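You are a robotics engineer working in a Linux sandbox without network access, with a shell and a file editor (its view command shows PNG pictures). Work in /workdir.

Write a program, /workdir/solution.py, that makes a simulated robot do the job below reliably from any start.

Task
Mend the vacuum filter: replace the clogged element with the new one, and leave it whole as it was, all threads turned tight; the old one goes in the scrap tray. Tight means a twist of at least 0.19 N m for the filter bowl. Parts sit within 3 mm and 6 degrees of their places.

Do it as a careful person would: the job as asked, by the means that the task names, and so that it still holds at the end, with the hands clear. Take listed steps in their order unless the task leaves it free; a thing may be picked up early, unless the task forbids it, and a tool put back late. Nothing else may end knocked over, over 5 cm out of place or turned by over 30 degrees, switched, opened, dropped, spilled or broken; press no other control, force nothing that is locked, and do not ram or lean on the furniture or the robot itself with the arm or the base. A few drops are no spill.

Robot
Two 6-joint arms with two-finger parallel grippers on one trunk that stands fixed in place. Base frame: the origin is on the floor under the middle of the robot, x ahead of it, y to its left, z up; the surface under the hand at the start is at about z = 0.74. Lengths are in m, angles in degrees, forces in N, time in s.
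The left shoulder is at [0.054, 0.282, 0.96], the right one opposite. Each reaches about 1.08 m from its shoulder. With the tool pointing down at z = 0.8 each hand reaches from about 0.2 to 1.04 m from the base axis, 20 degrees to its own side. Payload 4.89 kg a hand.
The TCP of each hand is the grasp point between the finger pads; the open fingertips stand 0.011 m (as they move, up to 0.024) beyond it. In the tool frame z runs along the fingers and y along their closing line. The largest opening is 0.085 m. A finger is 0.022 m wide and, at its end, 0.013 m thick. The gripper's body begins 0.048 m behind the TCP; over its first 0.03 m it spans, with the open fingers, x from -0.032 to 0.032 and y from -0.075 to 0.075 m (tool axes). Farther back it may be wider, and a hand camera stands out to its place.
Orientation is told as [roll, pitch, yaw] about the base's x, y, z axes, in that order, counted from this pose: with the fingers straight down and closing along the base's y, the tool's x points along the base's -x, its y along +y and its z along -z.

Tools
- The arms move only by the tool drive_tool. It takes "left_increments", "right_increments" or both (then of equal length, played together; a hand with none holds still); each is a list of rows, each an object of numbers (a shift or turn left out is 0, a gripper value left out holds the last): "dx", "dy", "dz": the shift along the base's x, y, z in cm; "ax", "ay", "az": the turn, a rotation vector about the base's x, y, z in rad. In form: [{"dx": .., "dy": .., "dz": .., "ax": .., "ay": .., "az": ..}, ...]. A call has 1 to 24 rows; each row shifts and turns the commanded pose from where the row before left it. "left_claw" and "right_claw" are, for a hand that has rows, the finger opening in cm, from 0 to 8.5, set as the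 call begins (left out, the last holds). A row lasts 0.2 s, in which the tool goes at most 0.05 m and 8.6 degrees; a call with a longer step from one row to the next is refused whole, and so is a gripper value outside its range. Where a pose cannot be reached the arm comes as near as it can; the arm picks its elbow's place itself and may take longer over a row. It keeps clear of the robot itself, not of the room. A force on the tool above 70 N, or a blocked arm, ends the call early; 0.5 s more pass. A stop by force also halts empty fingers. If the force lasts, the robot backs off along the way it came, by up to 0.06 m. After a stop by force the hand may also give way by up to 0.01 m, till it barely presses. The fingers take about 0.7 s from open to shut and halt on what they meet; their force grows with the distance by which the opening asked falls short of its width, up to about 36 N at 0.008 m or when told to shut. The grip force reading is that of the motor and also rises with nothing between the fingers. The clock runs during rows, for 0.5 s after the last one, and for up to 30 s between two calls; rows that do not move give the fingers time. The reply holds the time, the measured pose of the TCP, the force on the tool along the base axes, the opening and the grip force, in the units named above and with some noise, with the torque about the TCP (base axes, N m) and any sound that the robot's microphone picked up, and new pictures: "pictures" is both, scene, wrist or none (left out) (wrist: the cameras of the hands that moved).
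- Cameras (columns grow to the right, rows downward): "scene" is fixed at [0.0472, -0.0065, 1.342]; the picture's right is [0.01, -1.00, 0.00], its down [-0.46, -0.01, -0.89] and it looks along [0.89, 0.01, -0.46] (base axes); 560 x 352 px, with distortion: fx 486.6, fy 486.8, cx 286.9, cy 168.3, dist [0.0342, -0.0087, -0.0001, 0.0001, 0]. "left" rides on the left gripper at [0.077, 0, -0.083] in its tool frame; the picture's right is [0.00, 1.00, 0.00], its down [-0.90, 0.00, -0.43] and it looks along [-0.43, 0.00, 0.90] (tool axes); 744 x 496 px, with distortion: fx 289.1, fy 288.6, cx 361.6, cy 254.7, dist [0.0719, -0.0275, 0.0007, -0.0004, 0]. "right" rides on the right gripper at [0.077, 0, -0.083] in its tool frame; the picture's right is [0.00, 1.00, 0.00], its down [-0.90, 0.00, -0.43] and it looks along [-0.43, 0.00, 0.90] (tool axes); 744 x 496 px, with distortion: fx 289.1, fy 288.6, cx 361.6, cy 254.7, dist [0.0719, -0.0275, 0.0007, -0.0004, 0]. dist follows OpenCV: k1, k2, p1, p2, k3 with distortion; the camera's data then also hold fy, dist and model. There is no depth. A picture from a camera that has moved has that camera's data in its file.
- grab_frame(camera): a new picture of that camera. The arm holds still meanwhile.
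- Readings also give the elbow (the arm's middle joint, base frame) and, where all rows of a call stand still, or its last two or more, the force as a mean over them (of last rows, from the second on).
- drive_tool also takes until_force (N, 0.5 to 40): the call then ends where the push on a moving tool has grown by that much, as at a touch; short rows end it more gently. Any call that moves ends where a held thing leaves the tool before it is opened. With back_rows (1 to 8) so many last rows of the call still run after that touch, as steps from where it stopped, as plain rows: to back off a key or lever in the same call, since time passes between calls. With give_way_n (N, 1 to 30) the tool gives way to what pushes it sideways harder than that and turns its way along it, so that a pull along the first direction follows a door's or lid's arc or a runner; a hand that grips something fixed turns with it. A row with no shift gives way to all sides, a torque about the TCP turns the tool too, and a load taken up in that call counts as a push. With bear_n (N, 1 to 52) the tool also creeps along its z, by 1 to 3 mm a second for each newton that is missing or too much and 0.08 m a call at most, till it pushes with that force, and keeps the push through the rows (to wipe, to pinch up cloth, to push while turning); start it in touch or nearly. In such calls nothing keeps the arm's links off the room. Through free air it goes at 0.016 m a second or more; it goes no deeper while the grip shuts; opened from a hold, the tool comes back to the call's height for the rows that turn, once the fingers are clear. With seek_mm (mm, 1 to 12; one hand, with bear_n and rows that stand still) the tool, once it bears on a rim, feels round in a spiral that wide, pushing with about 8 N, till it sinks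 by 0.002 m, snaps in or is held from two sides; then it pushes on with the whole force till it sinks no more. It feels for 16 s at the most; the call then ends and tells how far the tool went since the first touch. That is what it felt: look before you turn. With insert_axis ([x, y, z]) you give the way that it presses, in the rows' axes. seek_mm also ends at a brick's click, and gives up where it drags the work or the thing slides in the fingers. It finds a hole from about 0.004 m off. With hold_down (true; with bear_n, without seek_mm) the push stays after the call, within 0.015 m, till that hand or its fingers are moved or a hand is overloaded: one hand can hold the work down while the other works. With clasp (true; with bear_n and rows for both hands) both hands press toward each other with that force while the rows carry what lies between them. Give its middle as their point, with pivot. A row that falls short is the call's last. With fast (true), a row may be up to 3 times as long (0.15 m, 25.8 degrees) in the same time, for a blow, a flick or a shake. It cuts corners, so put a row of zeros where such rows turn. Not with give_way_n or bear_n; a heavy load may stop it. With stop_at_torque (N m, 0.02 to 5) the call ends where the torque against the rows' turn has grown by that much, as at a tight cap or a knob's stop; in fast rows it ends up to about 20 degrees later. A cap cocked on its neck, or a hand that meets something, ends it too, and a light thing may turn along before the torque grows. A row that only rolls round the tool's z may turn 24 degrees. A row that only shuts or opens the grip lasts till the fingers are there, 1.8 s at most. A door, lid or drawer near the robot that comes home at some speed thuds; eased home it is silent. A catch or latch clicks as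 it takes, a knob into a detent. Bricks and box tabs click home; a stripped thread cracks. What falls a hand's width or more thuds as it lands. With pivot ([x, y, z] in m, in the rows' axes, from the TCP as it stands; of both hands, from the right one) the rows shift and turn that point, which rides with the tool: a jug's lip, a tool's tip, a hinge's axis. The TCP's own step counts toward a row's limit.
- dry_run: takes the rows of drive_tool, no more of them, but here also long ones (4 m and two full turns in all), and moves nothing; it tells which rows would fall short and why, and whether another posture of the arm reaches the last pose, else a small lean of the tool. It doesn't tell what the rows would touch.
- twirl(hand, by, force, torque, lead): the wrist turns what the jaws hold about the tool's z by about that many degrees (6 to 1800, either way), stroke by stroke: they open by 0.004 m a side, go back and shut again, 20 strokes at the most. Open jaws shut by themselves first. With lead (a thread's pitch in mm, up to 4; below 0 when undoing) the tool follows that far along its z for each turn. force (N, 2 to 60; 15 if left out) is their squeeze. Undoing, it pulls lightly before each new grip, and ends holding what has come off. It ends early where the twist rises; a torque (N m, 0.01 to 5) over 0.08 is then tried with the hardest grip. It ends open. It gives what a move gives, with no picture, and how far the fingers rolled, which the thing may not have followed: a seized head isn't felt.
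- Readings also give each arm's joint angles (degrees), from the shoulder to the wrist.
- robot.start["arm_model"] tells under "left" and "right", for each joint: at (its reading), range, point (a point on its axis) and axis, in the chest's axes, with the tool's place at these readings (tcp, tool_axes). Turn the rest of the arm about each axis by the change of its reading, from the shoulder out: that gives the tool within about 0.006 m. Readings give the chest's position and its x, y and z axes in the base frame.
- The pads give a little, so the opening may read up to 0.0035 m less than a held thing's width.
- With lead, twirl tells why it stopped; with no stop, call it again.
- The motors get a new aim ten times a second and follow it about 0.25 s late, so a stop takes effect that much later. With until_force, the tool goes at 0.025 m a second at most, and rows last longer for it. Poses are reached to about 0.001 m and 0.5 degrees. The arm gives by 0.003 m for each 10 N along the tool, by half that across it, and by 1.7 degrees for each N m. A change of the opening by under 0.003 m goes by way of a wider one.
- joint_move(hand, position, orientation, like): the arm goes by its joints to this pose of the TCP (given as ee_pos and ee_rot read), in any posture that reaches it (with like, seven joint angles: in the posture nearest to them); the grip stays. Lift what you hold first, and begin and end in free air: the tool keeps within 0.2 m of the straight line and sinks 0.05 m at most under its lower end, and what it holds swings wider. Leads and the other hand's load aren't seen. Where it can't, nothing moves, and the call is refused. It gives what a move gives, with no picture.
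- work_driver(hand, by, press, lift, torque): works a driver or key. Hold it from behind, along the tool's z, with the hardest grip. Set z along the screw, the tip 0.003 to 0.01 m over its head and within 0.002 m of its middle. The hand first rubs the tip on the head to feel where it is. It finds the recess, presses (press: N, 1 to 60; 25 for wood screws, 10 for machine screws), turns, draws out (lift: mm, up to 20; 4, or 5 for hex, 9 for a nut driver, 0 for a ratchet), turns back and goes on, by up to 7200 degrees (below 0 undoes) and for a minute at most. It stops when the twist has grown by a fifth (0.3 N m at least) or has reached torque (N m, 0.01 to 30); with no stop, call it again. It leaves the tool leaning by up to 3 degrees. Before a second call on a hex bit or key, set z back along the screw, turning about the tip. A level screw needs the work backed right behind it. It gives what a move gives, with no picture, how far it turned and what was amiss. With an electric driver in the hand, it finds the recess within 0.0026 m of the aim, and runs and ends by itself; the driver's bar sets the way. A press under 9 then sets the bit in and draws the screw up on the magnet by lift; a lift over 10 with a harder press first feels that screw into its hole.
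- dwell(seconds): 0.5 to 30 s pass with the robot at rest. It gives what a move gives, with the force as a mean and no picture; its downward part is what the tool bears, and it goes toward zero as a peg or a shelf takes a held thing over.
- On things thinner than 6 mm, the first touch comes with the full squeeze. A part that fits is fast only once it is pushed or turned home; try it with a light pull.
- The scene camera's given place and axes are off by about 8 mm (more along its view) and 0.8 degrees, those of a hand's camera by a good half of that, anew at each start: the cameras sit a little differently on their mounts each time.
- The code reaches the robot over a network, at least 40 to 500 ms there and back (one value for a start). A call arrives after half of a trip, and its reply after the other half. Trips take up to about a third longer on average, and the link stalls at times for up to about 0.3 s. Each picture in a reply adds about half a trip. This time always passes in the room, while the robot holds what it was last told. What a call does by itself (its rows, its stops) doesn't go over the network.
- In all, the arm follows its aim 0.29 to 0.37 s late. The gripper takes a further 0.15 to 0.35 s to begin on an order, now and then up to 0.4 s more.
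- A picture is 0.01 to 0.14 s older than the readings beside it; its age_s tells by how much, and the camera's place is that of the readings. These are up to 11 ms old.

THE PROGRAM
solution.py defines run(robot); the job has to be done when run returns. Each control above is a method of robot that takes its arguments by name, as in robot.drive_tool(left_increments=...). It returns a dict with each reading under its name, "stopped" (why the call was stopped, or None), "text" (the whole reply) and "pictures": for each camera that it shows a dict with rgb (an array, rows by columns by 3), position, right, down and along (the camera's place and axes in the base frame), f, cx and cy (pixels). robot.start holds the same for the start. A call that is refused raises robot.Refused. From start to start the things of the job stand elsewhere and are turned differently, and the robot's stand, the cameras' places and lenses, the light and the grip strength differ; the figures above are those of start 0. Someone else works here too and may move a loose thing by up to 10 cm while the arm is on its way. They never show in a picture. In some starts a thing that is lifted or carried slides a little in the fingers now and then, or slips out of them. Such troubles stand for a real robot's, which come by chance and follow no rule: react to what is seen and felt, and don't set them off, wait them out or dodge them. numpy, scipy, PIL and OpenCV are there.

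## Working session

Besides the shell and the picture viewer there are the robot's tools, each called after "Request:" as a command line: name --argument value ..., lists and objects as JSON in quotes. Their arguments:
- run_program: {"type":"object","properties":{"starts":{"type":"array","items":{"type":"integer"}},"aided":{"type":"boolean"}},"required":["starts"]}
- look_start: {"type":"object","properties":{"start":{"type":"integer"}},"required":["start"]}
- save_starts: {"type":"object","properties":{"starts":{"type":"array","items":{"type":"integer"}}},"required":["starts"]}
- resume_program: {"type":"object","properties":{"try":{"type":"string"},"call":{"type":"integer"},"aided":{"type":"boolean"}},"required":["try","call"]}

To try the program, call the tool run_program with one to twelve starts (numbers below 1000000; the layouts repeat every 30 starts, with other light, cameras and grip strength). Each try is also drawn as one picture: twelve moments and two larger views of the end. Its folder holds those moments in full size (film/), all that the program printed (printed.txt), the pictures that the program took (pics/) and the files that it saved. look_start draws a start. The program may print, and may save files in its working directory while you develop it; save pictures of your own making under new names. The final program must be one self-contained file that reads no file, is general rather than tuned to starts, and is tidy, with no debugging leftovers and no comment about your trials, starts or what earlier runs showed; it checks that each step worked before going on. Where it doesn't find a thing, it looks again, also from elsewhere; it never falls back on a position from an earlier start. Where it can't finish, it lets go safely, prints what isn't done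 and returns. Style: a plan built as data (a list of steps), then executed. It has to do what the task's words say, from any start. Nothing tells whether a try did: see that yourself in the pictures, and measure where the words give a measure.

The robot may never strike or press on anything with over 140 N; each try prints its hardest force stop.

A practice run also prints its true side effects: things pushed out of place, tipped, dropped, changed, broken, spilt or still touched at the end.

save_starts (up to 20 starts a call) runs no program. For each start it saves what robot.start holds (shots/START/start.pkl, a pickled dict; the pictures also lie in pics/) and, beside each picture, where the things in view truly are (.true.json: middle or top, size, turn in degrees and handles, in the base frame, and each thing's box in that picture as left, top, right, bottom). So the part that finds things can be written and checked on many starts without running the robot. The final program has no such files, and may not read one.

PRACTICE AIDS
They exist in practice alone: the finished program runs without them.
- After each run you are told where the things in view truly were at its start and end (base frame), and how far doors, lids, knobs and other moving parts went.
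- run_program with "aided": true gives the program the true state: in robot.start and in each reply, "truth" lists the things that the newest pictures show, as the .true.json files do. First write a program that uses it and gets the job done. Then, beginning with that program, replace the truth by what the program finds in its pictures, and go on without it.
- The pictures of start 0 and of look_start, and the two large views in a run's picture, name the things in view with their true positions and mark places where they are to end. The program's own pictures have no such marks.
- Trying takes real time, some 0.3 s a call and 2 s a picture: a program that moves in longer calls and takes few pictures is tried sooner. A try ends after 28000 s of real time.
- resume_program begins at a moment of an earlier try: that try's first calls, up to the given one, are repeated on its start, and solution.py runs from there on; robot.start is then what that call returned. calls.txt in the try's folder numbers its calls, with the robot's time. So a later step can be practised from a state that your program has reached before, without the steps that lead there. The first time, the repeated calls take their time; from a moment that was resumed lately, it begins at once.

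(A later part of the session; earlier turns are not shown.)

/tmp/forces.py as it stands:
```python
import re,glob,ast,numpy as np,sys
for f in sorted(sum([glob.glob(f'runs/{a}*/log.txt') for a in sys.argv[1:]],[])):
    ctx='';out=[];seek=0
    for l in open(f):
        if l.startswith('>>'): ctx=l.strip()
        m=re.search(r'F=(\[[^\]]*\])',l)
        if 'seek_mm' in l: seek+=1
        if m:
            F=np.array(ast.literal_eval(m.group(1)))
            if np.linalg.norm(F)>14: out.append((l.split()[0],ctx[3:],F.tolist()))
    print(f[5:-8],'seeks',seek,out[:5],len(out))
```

```bash
cd /workdir; grep -vE "has_colour|find_site|likely_poses" runs/025_start20009/log.txt | grep -B22 -A22 "a finger met" | cut -c1-200; dev/py /tmp/forces.py 024 025
```

```text
   * is_at 10.8s ('the clogged element', 'tray', True)
==== CHECK seat the new element
   * choose 0.7s (28, [0.335, -0.273, 0.862, -45.344, 0.0], 0.085, 'awk', np.float64(0.0))
  135 r t=256.5 n=18 {'right_claw': 8.5} p=[0.3356, -0.2736, 0.8635] r=[0.0, -0.1, 44.8] F=[0.3, 0.5, 0.8] M=[-0.01, 0.0, 0.01] gap=0.0855
  136 VIEW v019
  137 r t=260.7 n=14 {'right_claw': 8.5} p=[0.3358, -0.274, 0.8636] r=[-0.2, -0.1, -45.2] F=[0.4, 0.1, 0.2] M=[0.02, 0.01, 0.0] gap=0.0855
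  138 VIEW v020
   * measure 2.3s ('the new element', [0.3354, -0.2753, 0.766], [0.0, 0.0, 1.0], 'tilt', 0, 'fit', 0.88, 'TRUE', ([0.337, -0.275, 0.766], 'tilt', 0, 'yaw', -77.0))
   * is_at 10.0s ('the new element', 'seat', False)
>> pick the new element
   * choose 0.7s (130, [0.335, -0.275, 0.781, -0.344, 0.0], 0.052, 'awk', np.float64(0.0))
  140 r t=266.0 n=8 {'right_claw': 5.2} p=[0.3357, -0.2741, 0.8614] r=[-0.1, 0.1, -0.4] F=[-0.1, 0.0, -0.8] M=[-0.02, 0.03, 0.05] gap=0.0526
  141 VIEW v021
  142 r t=267.7 n=1 {'until_force': 5} p=[0.3365, -0.2756, 0.8555] r=[-0.1, 0.1, -0.5] F=[0.0, 0.2, 1.2] M=[0.01, 0.01, 0.01] gap=0.0526
  143 r t=268.9 n=1 {'until_force': 5} p=[0.3367, -0.2745, 0.8496] r=[-0.1, 0.1, -0.5] F=[0.0, -0.3, -0.6] M=[0.02, 0.0, 0.02] gap=0.0526
  144 r t=270.0 n=1 {'until_force': 5} p=[0.3363, -0.2749, 0.8407] r=[-0.1, 0.1, -0.5] F=[0.3, 0.1, 0.1] M=[0.0, 0.0, 0.01] gap=0.0526
  145 r t=271.2 n=1 {'until_force': 5} p=[0.3339, -0.2765, 0.8343] r=[-0.1, 0.1, -0.5] F=[-0.3, 0.4, 1.0] M=[0.0, 0.01, 0.06] gap=0.0526
  146 r t=272.3 n=1 {'until_force': 5} p=[0.3364, -0.2762, 0.8291] r=[-0.1, 0.1, -0.5] F=[-0.4, -0.1, -0.6] M=[-0.01, -0.01, -0.02] gap=0.0526
  147 r t=273.4 n=1 {'until_force': 5} p=[0.336, -0.2756, 0.8204] r=[-0.1, 0.0, -0.5] F=[0.6, -0.1, 0.0] M=[0.0, -0.02, -0.01] gap=0.0526
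  148 r t=274.6 n=1 {'until_force': 5} p=[0.3376, -0.2753, 0.8141] r=[-0.1, 0.1, -0.5] F=[-0.5, -0.2, 0.3] M=[0.0, 0.01, 0.03] gap=0.0526
  149 r t=275.8 n=1 {'until_force': 5} p=[0.3365, -0.275, 0.8112] r=[-0.2, 0.0, -0.5] F=[-0.7, 0.1, 2.1] M=[-0.06, -0.01, 0.01] gap=0.0526
      TEXT ['stopped in row 1 (right hand): TOUCH']
PRINT Trouble while trying to seat the new element: a finger met something on the way down to the new element.
>> make_safe
  150 r t=277.3 n=1 {'right_claw': 7.16} p=[0.3365, -0.2749, 0.8113] r=[-0.2, 0.0, -0.5] F=[0.3, 0.7, -0.3] M=[-0.04, 0.02, 0.02] gap=0.0713
  151 r t=278.6 n=2  p=[0.3366, -0.2744, 0.8615] r=[-0.2, 0.0, -0.5] F=[-0.1, 0.0, 0.8] M=[0.01, 0.0, -0.02] gap=0.0713
==== CHECK unscrew the bowl and stand it aside
   * choose 0.3s (28, [0.401, -0.2, 0.88, -45.344, 0.0], 0.085, 'awk', np.float64(0.0))
  153 r t=281.6 n=8 {'right_claw': 8.5} p=[0.401, -0.1995, 0.8802] r=[0.2, -0.1, 44.7] F=[0.8, 0.2, -0.6] M=[0.0, 0.01, -0.02] gap=0.085
  154 VIEW v022
  155 r t=285.7 n=14 {'right_claw': 8.5} p=[0.4005, -0.2003, 0.88] r=[0.1, 0.0, -45.1] F=[0.5, -0.3, -1.0] M=[-0.01, -0.03, -0.02] gap=0.085
  156 VIEW v023
   * measure 4.0s ('the bowl', [0.4015, -0.1999, 0.775], [0.0, 0.0, 1.0], 'tilt', 0, 'fit', 0.73, 'TRUE', ([0.401, -0.2, 0.775], 'tilt', 0, 'yaw', -159.0))
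   * is_at 10.9s ('the bowl', 'aside', True)
==== CHECK put the clogged element in the scrap tray
   * choose 0.8s (28, [0.368, 0.191, 0.866, 44.656, 0.0], 0.085, 'awk', np.float64(0.0))
  158 r t=292.4 n=16 {'right_claw': 8.5} p=[0.3679, 0.1897, 0.866] r=[0.1, -0.1, -45.1] F=[1.3, 0.5, -0.3] M=[0.03, 0.01, 0.02] gap=0.085
  159 VIEW v024
  160 r t=296.6 n=14 {'right_claw': 8.5} p=[0.3678, 0.19, 0.8667] r=[0.3, -0.2, 44.8] F=[0.5, -0.4, -0.4] M=[0.0, -0.03, 0.0] gap=0.085
  161 VIEW v025
   * measure 3.9s ('the clogged element', [0.3672, 0.1905, 0.77], [0.0, 0.0, 1.0], 'tilt', 0, 'fit', 0.75, 'TRUE', ([0.368, 0.191, 0.77], 'tilt', 0, 'yaw', -90.0))
   * is_at 11.6s ('the clogged element', 'tray', True)
==== CHECK seat the new element
   * choose 0.8s (28, [0.335, -0.275, 0.862, -45.344, 0.0], 0.085, 'awk', np.float64(0.0))
  163 r t=303.4 n=18 {'right_claw': 8.5} p=[0.3361, -0.2758, 0.8657] r=[0.0, -0.3, 44.8] F=[-0.6, 0.8, 0.0] M=[0.0, -0.03, 0.02] gap=0.085
024_start10029 seeks 0 [] 0
024_start1020 seeks 0 [] 0
024_start11020 seeks 1 [] 0
024_start12011 seeks 0 [] 0
024_start2011 seeks 0 [] 0
024_start3002 seeks 1 [] 0
024_start4023 seeks 1 [] 0
024_start5014 seeks 0 [] 0
024_start6005 seeks 1 [('141', 'put seat', [-6.2, 16.6, 6.3])] 1
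024_start7026 seeks 0 [] 0
024_start8017 seeks 0 [] 0
024_start9008 seeks 0 [] 0
025_start13002 seeks 0 [] 0
025_start14013 seeks 1 [] 0
025_start15004 seeks 0 [] 0
025_start16005 seeks 0 [] 0
025_start17016 seeks 0 [] 0
025_start18007 seeks 0 [] 0
025_start19008 seeks 0 [] 0
025_start20009 seeks 0 [] 0
```

```bash
cd /workdir; cp dev/core.py solution.py; wc -l solution.py; awk 'length>120' solution.py | head; python3 -m py_compile solution.py && echo ok; sed -n 1,400p solution.py
```

```text
1128 solution.py
ok
"""Replace the clogged element of a vacuum filter.

Lengths are in m, angles in degrees, forces in N and twists in N m; places are in the base frame.
A "site" is (x, y, yaw) of a thing that stands flat on the bench, a "pose" is the middle and the
axis of a loose part, and a "stance" is (x, y, z, yaw, pitch, roll) of a hand.
The job itself is the list PLAN at the end of the file.
"""
import heapq
import math
from collections import namedtuple
from contextlib import suppress
from itertools import product

import cv2
import numpy as np
from scipy.ndimage import maximum_filter1d
from scipy.optimize import least_squares
from scipy.spatial.transform import Rotation

UP = np.array([0.0, 0.0, 1.0])
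BENCH = 0.74


class Trouble(Exception):
    """Something did not go as meant; the step may be tried again."""


class NotFound(Trouble):
    """A part was looked for all over the bench in vain."""


class OutOfReach(Trouble):
    """No stance was found that the arm can take."""


# ---------------------------------------------------------------- geometry

def unit(v):
    return v / np.maximum(np.linalg.norm(v, axis=-1, keepdims=True), 1e-9)


def wrap(angle):
    return (angle + 180.0) % 360.0 - 180.0


def bearing(v):
    return math.degrees(math.atan2(v[1], v[0]))


def apart(a, b):
    """Distance as seen from above."""
    return np.linalg.norm(np.asarray(a)[..., :2] - np.asarray(b)[..., :2], axis=-1)


def ramp(value, low, high):
    return np.clip((value - low) / (high - low), 0.0, 1.0)


def lattice(*axes):
    return np.stack(np.meshgrid(*axes, indexing="ij"), -1).reshape(-1, len(axes)).astype(float)


def block(*ranges, spacing=0.01):
    return lattice(*(np.linspace(low, high, math.ceil(abs(high - low) / spacing) + 1) for low, high in ranges))


def to_world(site, points):
    """Points given in a site's axes, with heights above the bench; site may be a stack."""
    site, points = np.asarray(site, float)[..., None, :], np.asarray(points, float)
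    cos, sin = np.cos(np.radians(site[..., 2])), np.sin(np.radians(site[..., 2]))
    x = site[..., 0] + cos * points[:, 0] - sin * points[:, 1]
    y = site[..., 1] + sin * points[:, 0] + cos * points[:, 1]
    return np.stack([x, y, np.broadcast_to(BENCH + points[:, 2], x.shape)], -1)


def to_site(site, points):
    cos, sin = math.cos(math.radians(site[2])), math.sin(math.radians(site[2]))
    return (np.asarray(points)[..., :2] - site[:2]) @ np.array([[cos, -sin], [sin, cos]])


def covers(site, half, points, margin=0.0):
    """Whether points lie over a rectangle at a site, grown by margin."""
    return (np.abs(to_site(site, points)) < np.add(half, margin)).all(-1)


def tool_axes(yaw, pitch=0.0, roll=0.0):
    return Rotation.from_euler("xyz", [roll, pitch, yaw], degrees=True).as_matrix() * [-1, 1, -1]


def raised(stance, by):
    return stance + [0, 0, by, 0, 0, 0]


def in_batches(score, trials, size=2000):
    return np.concatenate([score(trials[i:i + size]) for i in range(0, len(trials), size)])


def climb(score, start, spread, rounds=8, count=120):
    """The best point near start and its score, by shrinking random search; score takes a stack."""
    random, best = np.random.default_rng(0), np.array(start, float)
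    for shrink in 0.65 ** np.arange(rounds):
        trials = best + random.normal(size=(count, len(best))) * spread * shrink
        trials[0] = best
        values = score(trials)
        best = trials[values.argmax()]
    return best, float(values.max())


# ---------------------------------------------------------------- the things

# Half sizes are along and across the way a thing faces; tops are heights above the bench.
PLATE_HALF, PLATE_TOP = (0.05, 0.07), 0.005
HEAD_HALF, HEAD_TOP = (0.034, 0.034), 0.042
FITTINGS_HALF, FITTINGS_TOP = (0.011, 0.074), 0.034
NECK_RADIUS, NECK_TOP, THREAD_PITCH, THREAD_LENGTH = 0.024, 0.057, 0.003, 0.009
SCREWS, SCREW_RADIUS = lattice([-0.038, 0.038], [-0.058, 0.058], [0.0075]), 0.0048
TRAY_HALF, TRAY_WALL, TRAY_FLOOR, TRAY_TOP = (0.055, 0.075), 0.006, 0.004, 0.035
LEAFLET_HALF, LEAFLET_TOP, LEAFLET_SLOPE = (0.0965, 0.21), 0.265, 1.9
CLUTTER_TOP = 0.05


def rectangle(half, margin, height, count=5):
    """Points round a rectangle that is grown by margin."""
    steps = np.linspace(-1, 1, count)
    edge = np.vstack([lattice(steps, [-1, 1]), lattice([-1, 1], steps[1:-1])])
    return np.c_[edge * np.add(half, margin), np.full(len(edge), height)]


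def leaflet_face(across, heights):
    y, z = lattice(across, heights).T
    return np.c_[z / LEAFLET_SLOPE - LEAFLET_HALF[0], y, z]


# A thing that stands flat is known by its marks: (points, colour, whether they have that colour).
FILTER_MARKS = [(rectangle(HEAD_HALF, -0.006, HEAD_TOP), "blue", True),
                (lattice([0], [-0.065, -0.055, -0.045, 0.045, 0.055, 0.065], [0.025]), "brass", True),
                (rectangle(PLATE_HALF, -0.006, PLATE_TOP, 3), "bench", False),
                (rectangle(PLATE_HALF, 0.012, 0.0), "bench", True)]
TRAY_MARKS = [(rectangle(TRAY_HALF, -0.008, TRAY_TOP), "red", True),
              (rectangle(TRAY_HALF, 0.01, TRAY_TOP / 2), "red", False)]
LEAFLET_MARKS = [(leaflet_face(np.linspace(-0.2, 0.2, 9), [0.008]), "paper", True),
                 (leaflet_face(np.linspace(-0.2, 0.2, 9), [0.0]) - [0.01, 0, 0], "paper", False),
                 (leaflet_face([-0.202, 0.202], np.linspace(0.02, 0.17, 5)), "paper", True),
                 (leaflet_face([-0.222, 0.222], np.linspace(0.02, 0.17, 5)), "paper", False),
                 (leaflet_face(np.linspace(-0.17, 0.17, 5), [0.04, 0.1, 0.16]), "bench", False)]

# A loose part is a cylinder, known by the outlines of its bands. A band runs from low to high
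# along the axis, counted from the part's middle, and is padded all round by its rounding. Just
# inside its outline the map edge is higher than just outside by about step, and the map fill
# is 1. Its weights are those of the outline's low end, high end and sides.
Band = namedtuple("Band", "low high radius rounding edge step fill weights")
Part = namedtuple("Part", "name radius height grip_height least_fit bands")
RING = Band(-0.035, -0.0185, 0.0283, 0.0, "dark", 0.35, "black", (1.0, 1.0, 1.5))
GLASS = Band(-0.0185, 0.0255, 0.0175, 0.009, "glass", 0.03, None, (0.0, 0.8, 0.8))
CAPS = Band(-0.026, 0.026, 0.0147, 0.0, "dark", 0.4, "black", (1.0, 1.0, 0.0))
PLEATS = Band(-0.022, 0.022, 0.0142, 0.0, "solid", 0.4, "white", (0.0, 0.0, 2.0))
BOWL = Part("the bowl", 0.0285, 0.070, 0.042, 0.42, (RING, GLASS))
OLD = Part("the clogged element", 0.015, 0.052, 0.041, 0.36, (CAPS, PLEATS._replace(fill="brown")))
NEW = Part("the new element", 0.015, 0.052, 0.041, 0.36, (CAPS, PLEATS))


def tilt(pose):
    return math.degrees(math.acos(np.clip(unit(pose[3:])[2], -1, 1)))


def half_span(part, share):
    """How far a part reaches from its middle in a direction that has this share along its axis."""
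    return abs(share) * part.height / 2 + math.sqrt(max(0.0, 1 - share ** 2)) * part.radius


def resting(part, spots, axis=UP):
    """The poses of a part that rests on spots (x, y, z) with its axis as given."""
    return np.concatenate(np.broadcast_arrays(np.asarray(spots) + half_span(part, axis[2]) * UP, axis), -1)


def over_part(part, pose, points, margin):
    """Whether points lie over a part, grown by margin."""
    lean = math.hypot(pose[3], pose[4])
    if lean < 0.1:
        return apart(points, pose) < part.radius + margin
    return covers([*pose[:2], bearing(pose[3:])], (half_span(part, lean), part.radius), points, margin)


# ---------------------------------------------------------------- seeing

class View:
    """One picture of a hand camera, as maps of what each pixel looks like (NaN where hidden).

    Lightness and the red and blue tints are logarithms counted from the bench's own colour,
    which takes out the camera's exposure and colour cast.
    """
    GREY = (0.14, 0.11)
    MAPS = {
        "light": lambda light, r, b: light,
        "dark": lambda light, r, b: -light - 3 * np.minimum(np.hypot(r - View.GREY[0], b - View.GREY[1]), 0.2),
        "stain": lambda light, r, b: np.maximum(ramp(np.hypot(r, b), 0, 0.17), ramp(light, -0.8, -1.2)),
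        "solid": lambda *colour: View.MAPS["stain"](*colour) + View.MAPS["dark"](*colour) / 2 - 1.5 * colour[2],
        "bench": lambda light, r, b: ramp(np.hypot(r, b), 0.12, 0.07) * ramp(light, -1.3, -1.0),
        "blue": lambda light, r, b: ramp(b - r, 0.3, 0.6),
        "red": lambda light, r, b: ramp(r + np.minimum(b, 0), 0.4, 0.6),
        "brass": lambda light, r, b: ramp(-b, 0.1, 0.25) * ramp(r, 0.1, 0.2),
        "brown": lambda light, r, b: ramp(r - b, 0.25, 0.55) * ramp(-b, 0.0, 0.1),
        "black": lambda light, r, b: np.maximum(ramp(np.hypot(r - 0.14, b - 0.1), 0.13, 0.07) * ramp(light, 0.1, -0.2),
                                                ramp(light - abs(r - b), -0.9, -1.3) * ramp(abs(r - b), 0.8, 0.4)),
        "white": lambda light, r, b: ramp(np.hypot(r - 0.15, b - 0.03), 0.14, 0.1) * ramp(light, -1.5, -1.1),
        "glass": lambda light, r, b: -np.sqrt((r - 0.15) ** 2 + (b - 0.11) ** 2 + (0.15 * light) ** 2),
        "paper": lambda light, r, b: ramp(r + b, 0.1, 0.17) * ramp(light, -0.1, 0.2) * ramp(abs(r - b), 0.4, 0.25),
    }

    def __init__(self, picture, hand):
        self.hand, self.maps = hand, {}
        self.place = np.array(picture["position"], float)
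        self.axes = np.array([picture[name] for name in ("right", "down", "along")], float)
        self.lens = np.array([[picture["f"], 0, picture["cx"]], [0, picture["fy"], picture["cy"]], [0, 0, 1]])
        rgb = picture["rgb"].astype(np.float32)
        straighten = cv2.initUndistortRectifyMap(self.lens, np.array(picture["dist"], float), None,
                                                 self.lens, rgb.shape[1::-1], cv2.CV_32FC1)
        rgb = cv2.remap(rgb, *straighten, cv2.INTER_LINEAR, borderValue=(np.nan,) * 3)
        sharp, soft = (np.log(cv2.GaussianBlur(rgb, (5, 5), blur) + 6) for blur in (0.6, 1.0))
        colour = np.dstack([sharp.mean(2), soft[..., 0] - soft[..., 1], soft[..., 2] - soft[..., 1]])
        for solid in hand.solids(hand.gap, hand.load):
            corners = np.clip(self.pixels(hand.position + solid @ hand.axes.T), -5000, 5000)
            hull = cv2.convexHull(corners.astype(np.int32))
            cv2.fillConvexPoly(colour, hull, (np.nan,) * 3)
            cv2.polylines(colour, [hull], True, (np.nan,) * 3, 13)
        self.colour = colour - self.bench_colour(colour[np.isfinite(colour[..., 0])][::7])

    def bench_colour(self, samples):
        """The commonest of the greener tints, steadied over this camera's pictures, and its lightness."""
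        greenness = -samples[:, 1:].sum(1)
        green = samples[greenness >= np.percentile(greenness, 70)]
        counts, *edges = np.histogram2d(*green[:, 1:].T, bins=100, range=[[-0.6, 0.4]] * 2)
        peak = np.unravel_index(cv2.GaussianBlur(counts, (0, 0), 1.5).argmax(), counts.shape)
        self.hand.tints.append([edge[i:i + 2].mean() for edge, i in zip(edges, peak)])
        tint = np.median(self.hand.tints, 0)
        nearest = np.argsort(np.linalg.norm(samples[:, 1:] - tint, axis=1))[:len(samples) // 10]
        return np.float32([np.median(samples[nearest, 0]), *tint])

    @property
    def eye(self):
        return self.place + self.hand.mount[:3] @ self.axes

    def pixels(self, points):
        axes = Rotation.from_rotvec(self.hand.mount[3:]).as_matrix() @ self.axes
        seen = (points - self.eye) @ (self.lens @ axes).T
        return seen[..., :2] / np.maximum(seen[..., 2:], 1e-4)

    def read(self, name, points):
        """The named map at points of the room, which come as rows by columns by 3."""
        if name not in self.maps:
            self.maps[name] = self.MAPS[name](*np.moveaxis(self.colour, -1, 0)).astype(np.float32)
        at = np.clip(self.pixels(points), -10, 5000).astype(np.float32)
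        return cv2.remap(self.maps[name], at, None, cv2.INTER_LINEAR, borderValue=np.nan)


def find_site(marks, views, around, span):
    """The site within span of around at which a thing's marks fit best, and how well (0 to 1)."""
    def score(sites):
        shares = []
        for points, colour, wanted in marks:
            values = np.hstack([view.read(colour, to_world(sites, points)) for view in views])
            agreed = np.nansum(values if wanted else 1 - values, 1)
            shares.append(agreed / np.maximum(np.isfinite(values).sum(1), len(points)))
        return np.prod(np.add(shares, 0.02) / 1.02, 0)

    steps = np.arange(-span, span + 0.01, 0.015)
    trials = around + lattice(steps, steps, np.arange(-75, 90, 15))
    leaders = trials[np.argsort(-in_batches(score, trials))[:6]]
    return max((climb(score, site, [0.01, 0.01, 6]) for site in leaders), key=lambda found: found[1])


def sight_screws(view, site, slack):
    """The screws of the filter's plate within slack of where they should be, as {number: pixel}."""
    cell, rim = 0.00025, 30
    span = np.arange(-rim - round(slack / cell), rim + round(slack / cell) + 1) * cell
    around = lattice(span, span, [0]).reshape(len(span), len(span), 3)
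    spot = np.hypot(*np.mgrid[-rim:rim + 1, -rim:rim + 1]) * cell > SCREW_RADIUS
    spot = cv2.GaussianBlur(spot.astype(np.float32), (0, 0), 2)
    found = {}
    for number, screw in enumerate(to_world(site, SCREWS)):
        patch = view.read("light", screw + around)
        if np.isfinite(patch).all():
            _, match, _, (column, row) = cv2.minMaxLoc(cv2.matchTemplate(patch, spot, cv2.TM_CCOEFF_NORMED))
            if match > 0.8:
                found[number] = view.pixels(screw + around[row + rim, column + rim])
    return found


def fit_mount(hand, views, site):
    """Correct a hand camera's mount from views of the plate's screws; gives the filter's exact site."""
    def misfit(values):
        hand.mount, jitter = values[:6], values[9:].reshape(-1, 3)
        screws = to_world(values[6:9], SCREWS)
        gaps = [((view.pixels(screws[list(found)] + shift) - list(found.values())) / 0.25).ravel()
                for view, found, shift in zip(views, sightings, jitter) if found]
        return np.concatenate([*gaps, values[:3] / 0.004, values[3:6] / 0.007, jitter.ravel() / 0.0007])

    values = np.r_[hand.mount, site, np.zeros(3 * len(views))]
    for slack in (0.013, 0.003):
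        sightings = [sight_screws(view, values[6:9], slack) for view in views]
        values = least_squares(misfit, values, loss="soft_l1", x_scale="jac").x
        hand.mount = values[:6]
    if sum(len(found) >= 2 for found in sightings) < 3:
        raise Trouble("the screws of the filter's plate were not made out")
    return values[6:9]


def sight_frame(poses, eye):
    """For each pose its axes (toward the eye, across, along the part) and the eye's place in them."""
    axis = unit(poses[:, 3:])
    level = ((eye - poses[:, :3]) * axis).sum(1, keepdims=True)
    toward = eye - poses[:, :3] - level * axis
    axes = np.stack([unit(toward), np.cross(axis, unit(toward)), axis], 1)
    return axes, np.linalg.norm(toward, axis=1, keepdims=True), level


def on_part(poses, axes, angle, radius, height):
    local = np.broadcast_arrays(radius * np.cos(angle), radius * np.sin(angle), height)
    return poses[:, None, :3] + np.stack(local, -1) @ axes


def outline(band, distance, level, count):
    """A band's outline for eyes at some distance from its axis and some level along it.

    Gives, for points on it: the angle from the eye's side, the height, the way outward (its
    radial and its axial share) and the weight.
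    """
    pieces = []
    angle = (np.arange(count) + 0.5) * 2 * np.pi / count
    facing = distance * np.cos(angle) - band.radius
    for height, end, weight in zip((band.low, band.high), (-1, 1), band.weights):
        if weight:
            rise = level - height
            scale = np.sign(end * facing - rise) / (np.hypot(rise, facing) + 1e-9)
            pieces.append((angle, height, -rise * scale, facing * scale, weight * ((facing > 0) ^ (end * rise > 0))))
    if band.weights[2]:
        heights = np.linspace(band.low, band.high, count // 4 + 2)[1:-1]
        graze = np.arccos(band.radius / np.maximum(distance, band.radius))
        length = (band.high - band.low) / 0.05 * distance * (distance > band.radius) / np.hypot(distance, level)
        pieces += [(side * graze, heights, 1.0, 0.0, band.weights[2] * length) for side in (-1, 1)]
    return [np.hstack(column) for column in zip(*(np.broadcast_arrays(*piece) for piece in pieces))]


def likeness(part, views, blur, count):
    """A score of poses (1 at the most): how well the part's outlines fit the views to within blur."""
    def score(poses):
        agreed = seen = whole = 0.0
        for view, band in product(views, part.bands):
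            axes, distance, level = sight_frame(poses, view.eye)
            angle, height, radial, axial, weight = outline(band, distance, level, count)
            inside, outside = (on_part(poses, axes, angle, band.radius + off * radial, height + off * axial)
                               for off in (band.rounding - blur, band.rounding + blur))
            fit = np.tanh((view.read(band.edge, inside) - view.read(band.edge, outside)) / band.step)
            if band.fill:
                fit -= 0.5 * (1 - view.read(band.fill, inside))
            agreed, seen = agreed + np.nansum(weight * fit, 1), seen + (weight * np.isfinite(fit)).sum(1)
            whole = whole + weight.sum(1)
        return agreed / np.maximum(seen, whole / len(views))
    return score


def has_colour(part, pose, views):
    """Whether the side of a part that faces the camera has the part's own colour."""
    band = next(band for band in part.bands if band.fill and band.weights[2])
    angle, share = lattice([-0.5, 0, 0.5], [0.3, 0.5, 0.7]).T
    values = [view.read(band.fill, on_part(pose[None], sight_frame(pose[None], view.eye)[0], angle, band.radius,
                                           band.low + share * (band.high - band.low))) for view in views]
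    return np.nansum(values) > 0.4 * np.isfinite(values).sum()


def directions(tilts, step):
    lean, turn = np.radians(lattice(tilts, np.arange(0, 360, step))).T
    return np.unique(np.round(np.c_[np.sin(lean) * np.cos(turn), np.sin(lean) * np.sin(turn), np.cos(lean)], 6), axis=0)


def flat_poses(part, spots):
    """The ways in which a part can stand or lie on the spots; an element's two ends are alike."""
    axes = directions([0, 90, 180], 15)
    return np.vstack([resting(part, spots, axis) for axis in axes if part is BOWL or axis @ [0.01, 1, 1] > 0])


def likely_poses(part, views, trials, count, loose=False):
    """The best fitting poses near the trials, with their fits, the best first.

    They keep their heights and tilts unless loose.
    """
    values, found = in_batches(likeness(part, views, 0.003, 12), trials), []
    for _ in range(count):
        pose = trials[values.argmax()]
        values[(apart(trials, pose) < 0.012) & (trials[:, 3:] @ pose[3:] > 0.8)] = -2
        found.append(refine(likeness(part, views, 0.002, 20), pose, 0.003, loose))
    return sorted(found, key=lambda each: -each[1])


def refine(score, pose, spread, loose=False):
    swing = 30 * spread * (loose or abs(pose[5]) < 0.5)
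    spreads = [spread, spread, spread * loose, swing, swing, swing * loose]
    pose, fit = climb(score, pose, spreads, 6, 150 if loose else 60)
    return np.r_[pose[:3], unit(pose[3:])], fit
```

```bash
cd /workdir; sed -n 400,780p solution.py
```

```text
def measure(part, views, spots):
    """The pose near the spots that fits close views best, and how well; it rests flat unless it clearly doesn't."""
    flat = flat_poses(part, spots)
    perched = np.vstack([resting(part, spots + lift * UP, axis)
                         for lift, axis in product((0.0, 0.013), directions([0, 30, 55], 30))])
    sharp, best = likeness(part, views, 0.0013, 32), []
    for trials, loose in ((flat, False), (perched, True)):
        fits = [refine(sharp, pose, 0.0012, loose) for pose, _ in likely_poses(part, views, trials, 4, loose)[:2]]
        best.append(max(fits, key=lambda each: each[1]))
    (rested, rested_fit), (leaning, leaning_fit) = best
    alike = np.linalg.norm(leaning[:3] - rested[:3]) < 0.008 and abs(leaning[3:] @ rested[3:]) > 0.98
    return leaning if leaning_fit > rested_fit + 0.1 and not alike else rested, max(rested_fit, leaning_fit)


# ---------------------------------------------------------------- the bench

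class Scene:
    """What is known of the bench and of the things on it."""
    CELL = 0.005

    def __init__(self):
        self.filter = self.tray = self.leaflet = None
        self.poses = {}
        xs, ys = np.arange(0.1, 1.3, self.CELL), np.arange(-0.9, 0.9, self.CELL)
        self.cells = lattice(xs, ys, [BENCH]).reshape(len(xs), len(ys), 3)
        self.bare = np.zeros(self.cells.shape[:2], bool)

    @property
    def seat(self):
        """The middle of the head's top, where the element and the bowl belong."""
        return np.array([*self.filter[:2], BENCH + HEAD_TOP])

    def note(self, views):
        """Take in where the bench is bare now, and where the tray stands if it is in sight."""
        bench = np.fmax.reduce([view.read("bench", self.cells) for view in views])
        self.bare = np.where(np.isnan(bench), self.bare, bench > 0.5)
        site, fit = find_site(TRAY_MARKS, views, self.tray, 0.12)
        if fit > 0.82:
            self.tray = site

    def cell_of(self, points):
        index = np.round((points[..., :2] - self.cells[0, 0, :2]) / self.CELL).astype(int)
        return tuple(np.moveaxis(np.clip(index, 0, np.subtract(self.bare.shape, 1)), -1, 0))

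    def depth_in(self, region):
        return cv2.distanceTransform(region.astype(np.uint8), cv2.DIST_L2, 5) * self.CELL

    def inland(self):
        """For each cell, how far it lies inside the bench's edge."""
        _, labels, stats, _ = cv2.connectedComponentsWithStats((self.depth_in(self.bare) > 0.006).astype(np.uint8))
        top = cv2.findNonZero((labels == 1 + stats[1:, cv2.CC_STAT_AREA].argmax()).astype(np.uint8))
        return self.depth_in(cv2.fillConvexPoly(np.zeros(self.bare.shape, np.uint8), cv2.convexHull(top), 1))

    def ground(self, points):
        """The points, put on whatever a part would rest on there."""
        level = np.select([covers(self.filter, HEAD_HALF, points), covers(self.filter, PLATE_HALF, points),
                           covers(self.tray, TRAY_HALF, points)], [HEAD_TOP, PLATE_TOP, TRAY_FLOOR], 0.0)
        return np.concatenate([points[..., :2], BENCH + level[..., None]], -1)

    def leaflet_top(self, points, margin=0.0):
        depth = to_site(self.leaflet, points)[..., 0] + LEAFLET_HALF[0] + margin
        return covers(self.leaflet, LEAFLET_HALF, points, margin) * np.clip(depth * LEAFLET_SLOPE, 0, LEAFLET_TOP)

    def relief(self, points, margin, without=None):
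        """The height of the known things at these points, with each of them grown by margin."""
        tops = [top * covers(self.filter, half, points, margin) for half, top in
                ((PLATE_HALF, PLATE_TOP), (FITTINGS_HALF, FITTINGS_TOP), (HEAD_HALF, HEAD_TOP))]
        tops.append(NECK_TOP * (apart(points, self.filter) < NECK_RADIUS + margin))
        tops.append(covers(self.tray, TRAY_HALF, points, margin)
                    * np.where(covers(self.tray, TRAY_HALF, points, -TRAY_WALL - margin), TRAY_FLOOR, TRAY_TOP))
        tops.append(self.leaflet_top(points, margin))
        tops += [(pose[2] - BENCH + half_span(part, pose[5])) * over_part(part, pose, points, margin)
                 for part, pose in self.poses.items() if part is not without]
        return BENCH + np.max(tops, 0)

    def clutter(self, points):
        """The height to allow for unknown things, where the bench was not seen bare."""
        return BENCH + CLUTTER_TOP * ~(self.bare[self.cell_of(points)] | (self.relief(points, 0.012) > BENCH))

    def vacant(self, part, spots):
        """Those of the spots where no other part is known to be; the bowl may cover an element anywhere."""
        for other, pose in self.poses.items():
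            if part not in (other, BOWL):
                spots = spots[~over_part(other, pose, spots, 0.005)]
        return spots

    def suspects(self, views):
        """Spots of the bench near which the views show something other than the bench."""
        near = np.zeros(self.bare.shape, np.uint8)
        inland = self.inland() > 0.005
        for view in views:
            stained = (view.read("stain", self.cells + 0.015 * UP) > 0.7) & inland
            rays = self.cells[stained] + np.linspace(0, 1, 16)[:, None, None] * (view.eye - self.cells[stained])
            stained[stained] = (rays[..., 2] >= BENCH + self.leaflet_top(rays, 0.01)).all(0)
            near |= cv2.morphologyEx(stained.astype(np.uint8), cv2.MORPH_OPEN, np.ones((2, 2), np.uint8))
        spots = self.cells[(self.depth_in(1 - near) < 0.025) & inland]
        return self.ground(spots[self.leaflet_top(spots) == 0])

    def free_spots(self, part):
        """Spots near the filter where a part can stand with room round it, as (cost, spot)."""
        cells = self.cells[::4, ::4]
        room = self.depth_in(self.bare & (self.relief(self.cells, 0.0) == BENCH))[::4, ::4]
        cost = (apart(cells, self.filter) + 4 * np.maximum(part.radius + 0.05 - room, 0)
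                + 1.5 * np.maximum(0.17 - self.inland()[::4, ::4], 0))
        fits = (room > part.radius + 0.015) & (apart(cells, self.filter) > 0.11)
        return sorted(zip(10 * cost[fits], cells[fits]), key=lambda each: each[0])[:25]


# ---------------------------------------------------------------- the hands

# A load is a part as it sits in the fingers: its width between them, its middle and axis in the tool frame.
Load = namedtuple("Load", "part width middle axis")
PITCHES = (-25, 68)


def gripped(part, pose, stance):
    """The load that a part makes when the fingers shut on it at a stance, across it or end to end."""
    middle, axis = np.array([pose[:3] - stance[:3], pose[3:]]) @ tool_axes(*stance[3:])
    width, kept = (part.height, [0, 1, 0]) if abs(axis[1]) > 0.7 else (2 * part.radius, [1, 0, 1])
    return Load(part, width, middle * [1, 0, 1], unit(axis * kept))


def resting_pitch(load):
    """The pitch at which a load sets down flat and most upright, and its axis then (1 up, 0 level, -1 down)."""
    pitches = wrap(math.degrees(math.atan2(load.axis[0], -load.axis[2])) + np.arange(0, 360, 90))
    ways = [(pitch, round(tool_axes(0, pitch)[2] @ load.axis))
            for pitch in pitches if PITCHES[0] <= pitch <= PITCHES[1]]
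    return max(ways, key=lambda way: way[1] if load.part is BOWL else abs(way[1]))


def fingertip(gap):
    """How far the fingers stand beyond the TCP at an opening."""
    return 0.011 + 0.0135 * math.sqrt(max(0.0, 1 - (gap / 0.085) ** 2))


class Hand:
    """One arm. Its rows are relative, so it keeps track of the stance that it was last told."""
    WIDE, RELEASE = 0.085, 0.019
    WRIST_BACK, WRIST_OUT, WRIST_ASIDE = 0.242, 0.1, 0.134
    FOLDED, STRETCHED, FAR_SIDE = 0.16, 0.812, 0.4
    UPPER_PARTS = np.vstack([block((-0.04, 0.04), (-0.04, 0.04), (-0.29, -0.08), spacing=0.02),
                             block((0.045, 0.1), (-0.025, 0.025), (-0.12, -0.075), spacing=0.015)])
    JOINT = block(*[(-0.055, 0.055)] * 3, spacing=0.03)

    def __init__(self, robot, side):
        self.robot, self.side, self.sign = robot, side, 1 if side == "left" else -1
        self.shoulder = np.array([0.06, self.sign * 0.42, 0.96])
        self.mount, self.tints, self.filter_site = np.zeros(6), [], None
        self.load = None
        self.reply = robot.start
        self.aim = self.measured()

    def reading(self, name):
        return self.reply[f"{self.side}_{name}"]

    @property
    def position(self):
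        return np.array(self.reading("ee_pos"))

    @property
    def axes(self):
        return tool_axes(*self.reading("ee_rot")[::-1])

    @property
    def gap(self):
        return self.reading("finger_gap")

    def measured(self):
        roll, pitch, yaw = self.reading("ee_rot")
        return self.stance(self.position, yaw, pitch) + [0, 0, 0, 0, 0, roll]

    def wrist(self, stance):
        """The arm's heading, the wrist's first joint and the end of the forearm at a stance."""
        along = tool_axes(*stance[3:])[:, 2]
        centre = stance[:3] - self.WRIST_BACK * along
        offset = math.asin(min(1.0, self.WRIST_ASIDE / apart(centre, self.shoulder)))
        heading = math.radians(bearing(centre - self.shoulder)) + self.sign * offset
        across = np.array([-math.sin(heading), math.cos(heading), 0.0])
        joint = centre - self.WRIST_OUT * unit(np.cross(along, across))
        return math.degrees(heading), joint, joint + self.sign * self.WRIST_ASIDE * across

    def stance(self, position, yaw, pitch=0.0):
        """A stance, with its yaw wound the way that the wrist can go."""
        heading, _, _ = self.wrist(np.array([*position, yaw, pitch, 0.0]))
        return np.array([*position, heading + wrap(yaw - heading), pitch, 0.0])

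    def spare_reach(self, stance):
        """Below 0 where the arm would be overstretched, folded against the trunk or near the other, parked one."""
        _, joint, forearm = self.wrist(stance)
        return min(self.STRETCHED - np.linalg.norm(forearm - self.shoulder),
                   apart(forearm, self.shoulder) - self.FOLDED,
                   self.FAR_SIDE + self.sign * stance[1], self.FAR_SIDE + self.sign * joint[1])

    @staticmethod
    def solids(gap, load):
        """The gripper's body, links and pads and a load, if any, as points in the tool frame."""
        tip, inner = fingertip(gap), gap / 2
        solids = [block((-0.032, 0.032), (-0.075, 0.075), (-0.06, -0.048))]
        pad = block((-0.011, 0.011), (inner, inner + 0.014), (tip - 0.036, tip), spacing=0.008)
        link = block((-0.018, 0.018), (inner, inner + 0.03), (-0.048, tip - 0.036))
        solids += [solid * [1, side, 1] for solid, side in product((pad, link), (-1, 1))]
        if load:
            pose = np.r_[load.middle, load.axis][None]
            angle, radius, height = lattice(np.linspace(0, 2 * np.pi, 13), [0, load.part.radius], [-0.5, 0.5]).T
            solids.append(on_part(pose, sight_frame(pose, np.ones(3))[0], angle, radius, height * load.part.height)[0])
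        return solids

    def bulk(self, stance, gap, load=None):
        """Points all over the hand, the wrist and a load, in the room."""
        points = np.vstack([*self.solids(gap, load), self.UPPER_PARTS]) @ tool_axes(*stance[3:]).T + stance[:3]
        _, joint, forearm = self.wrist(stance)
        return np.vstack([points, joint + self.JOINT, forearm + self.JOINT])

    def rows(self, stances, stride, turn):
        """The way through the stances, as the stances passed and the rows between them."""
        path = [self.aim]
        for goal in stances:
            change = goal - path[-1]
            count = max(1, math.ceil(np.linalg.norm(change[:3]) / stride), math.ceil(np.linalg.norm(change[3:]) / turn))
            path.extend(np.linspace(path[-1], goal, count + 1)[1:])
        rows = []
        for a, b in zip(path, path[1:]):
            spin = Rotation.from_matrix(tool_axes(*b[3:]) @ tool_axes(*a[3:]).T).as_rotvec()
            rows.append(dict(zip(("dx", "dy", "dz", "ax", "ay", "az"), map(float, [*100 * (b - a)[:3], *spin]))))
        return path[1:], rows

    def can_go(self, stances):
        _, rows = self.rows(stances, 0.2, 45)
        try:
            return "would fall short" not in self.robot.dry_run(**{f"{self.side}_increments": rows})["text"]
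        except self.robot.Refused:
            return False

    def drive(self, *stances, opening=None, **feel):
        """Go through the stances; tells whether a touch or a twist named in feel ended it early."""
        path, rows = self.rows(stances, 0.02 if self.load else 0.04, 8.3)
        if opening is not None:
            feel[f"{self.side}_claw"] = 100 * min(opening, self.WIDE)
        for first in range(0, len(rows), 24):
            self.reply = self.robot.drive_tool(**{f"{self.side}_increments": rows[first:first + 24]}, **feel)
            self.aim = path[first:first + 24][-1].copy()
            stopped = self.reply["stopped"] or ""
            fell_short = "out of reach" in self.reply["text"]
            if fell_short or "now the measured one" in stopped or "seek_mm" in feel:
                self.aim = self.measured()
            elif stopped or "bear_n" in feel:
                self.aim[2] = self.position[2]
            if self.load and ("left the tool" in stopped or self.gap < self.load.width / 2):
                name, self.load = self.load.part.name, None
                raise Trouble(f"{name} slipped out of the fingers")
            if fell_short or (stopped and not any(words in stopped for words in ("asked", "bears again"))):
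                raise Trouble(f"the {self.side} hand was held up: {stopped or 'out of reach'}")
            if stopped:
                return True
        return False

    def ease_to(self, goal, force):
        """Go to a stance in short moves, which land more exactly than long ones; tells whether it met something."""
        for stance in self.rows([goal], 0.007, 8)[0]:
            if self.drive(stance, until_force=force) or np.linalg.norm(self.reading("ft_force")) > force + 1:
                return True
            self.aim += 0.15 * (self.measured() - self.aim)
        return False

    def shut_on(self, part, width):
        self.drive(self.aim, self.aim, opening=0.0)
        if abs(self.gap + 0.002 - width) > 0.006:
            raise Trouble(f"the fingers closed to {self.gap:.3f} m, which is not on {part.name}")

    def let_go(self):
        self.load = None
        self.drive(self.aim, opening=self.gap + self.RELEASE)

    def look(self):
        return View(self.robot.grab_frame(camera=self.side)["pictures"][self.side], self)


# ---------------------------------------------------------------- the job

HIGH, LOWEST_EMPTY, HEADROOM = 1.1, BENCH + 0.12, 0.028
AT_REST, OUT_OF_THE_WAY = 0.36, 0.62
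LOOKOUTS = [(0.45, -0.1), (0.72, -0.15), (0.45, -0.4), (0.45, 0.15), (0.68, 0.05)]
SWEEP = [(0, -0.3, 0), (0, 0.3, 0), (-0.05, 0, 0), (0.25, -0.35, 0), (0.25, 0.35, 0), (0, -0.55, 0), (0, 0.55, 0)]
TIGHT = 0.31
ASIDE, TRAY, SEAT = "aside", "tray", "seat"


class Job:
    """The robot's two hands, of which one works at a time, and what it knows."""

    def __init__(self, robot):
        self.hands = [Hand(robot, "right"), Hand(robot, "left")]
        self.hand = self.hands[0]
        self.scene = Scene()
        self.surveyed = False
        self.last_place, self.misses = {}, []
        self.thread = self.twist = 0.0

    # ---- getting about

    def clear_height(self, stance, gap):
        """How high the TCP must be over a stance to keep the hand well clear of everything."""
        if self.scene.leaflet is None:
            return HIGH
        points = self.hand.bulk(stance, gap, self.hand.load)
        tops = np.maximum(self.scene.relief(points, 0.014), self.scene.clutter(points))
        return max(stance[2] + (tops - points[:, 2]).max() + HEADROOM, 0.0 if self.hand.load else LOWEST_EMPTY)

    def rise(self):
        lift = self.clear_height(self.hand.aim, self.hand.gap) - self.hand.aim[2]
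        if lift > 0.003:
            self.hand.drive(raised(self.hand.aim, lift))

    def travel(self, goal, opening=None):
        """Go to a stance, or to the clear height above it, over whatever is in the way."""
        hand = self.hand
        self.rise()
        path = np.array([hand.aim, *hand.rows([goal], 0.018 if hand.load else 0.03, 8)[0]])
        floor = [self.clear_height(stance, max(hand.gap, opening or 0.0)) for stance in path]
        path[:, 2] = np.maximum(path[:, 2], maximum_filter1d(floor, 3))
        hand.drive(*path, np.r_[goal[:2], max(goal[2], floor[-1]), goal[3:]], opening=opening)

    def awkwardness(self, stance, gap, without):
        """A cost for how near the hand comes to things other than without, and to the end of its reach."""
        spare, scene = self.hand.spare_reach(stance), self.scene
        if spare < 0:
            return math.inf
        points = self.hand.bulk(stance, gap)
        tops = [scene.relief(points, 0.002, without), scene.relief(points, 0.012, without), scene.clutter(points)]
        touching, close, unknown = np.maximum(tops - points[:, 2], 0.0)
        return 1000 * touching.max() + 60 * close.max() + 10 * unknown.sum() + 30 * max(0.0, 0.015 - spare)

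    def choose(self, options, without=None):
        """Of options (cost, stances, opening), the roomiest that the arm can go through."""
        queue, refusals = sorted((option[0], index, False) for index, option in enumerate(options)), 0
        while queue and queue[0][0] < math.inf and refusals < 20:
            cost, index, weighed = heapq.heappop(queue)
            _, stances, opening = options[index]
            if not weighed:
                cost += sum(self.awkwardness(stance, opening, without) for stance in stances)
                heapq.heappush(queue, (cost, index, True))
            elif self.hand.can_go(stances):
                return stances, opening
            else:
                refusals += 1
        raise OutOfReach(f"the {self.hand.side} hand cannot get there")

    def park(self, aside=OUT_OF_THE_WAY):
        self.travel(self.hand.stance([0.42, aside * self.hand.sign, HIGH], 0), Hand.WIDE)

    def withdraw(self, aside=AT_REST):
        """Park both hands, the one at work first."""
        for hand in sorted(self.hands, key=lambda hand: hand is not self.hand):
            self.hand = hand
            self.park(aside)

    def take_hand_for(self, *places):
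        """Go on with the hand at work if it reaches these places, else with the one that does better."""
        def reach(hand):
            spares = [hand.spare_reach(hand.stance([*place[:2], LOWEST_EMPTY], 0)) for place in places]
            return (*np.minimum(spares, 0.0), hand is self.hand)

        best = max(self.hands, key=reach)
        if best is not self.hand:
            self.park()
            self.hand = best
        if best.filter_site is None:
            self.calibrate(self.look_at(self.scene.seat, 0.28, (-35, 35)))
        self.scene.filter = best.filter_site

    # ---- looking

    def look_at(self, target, distance, turns):
        """Views from a distance with the fingers pointing at target, one for each turn of the hand."""
        hand, options, views = self.hand, [], []
        for swing, pitch in product((0, 30, -30, 60, -60, 90, -90), (0, -15, 15, -30)):
            stances = [hand.stance(target - distance * tool_axes(yaw, pitch)[:, 2], yaw, pitch)
                       for yaw in self.scene.filter[2] + swing + np.array(turns)]
            if abs(stances[-1][3] - hand.aim[3]) < abs(stances[0][3] - hand.aim[3]):
```

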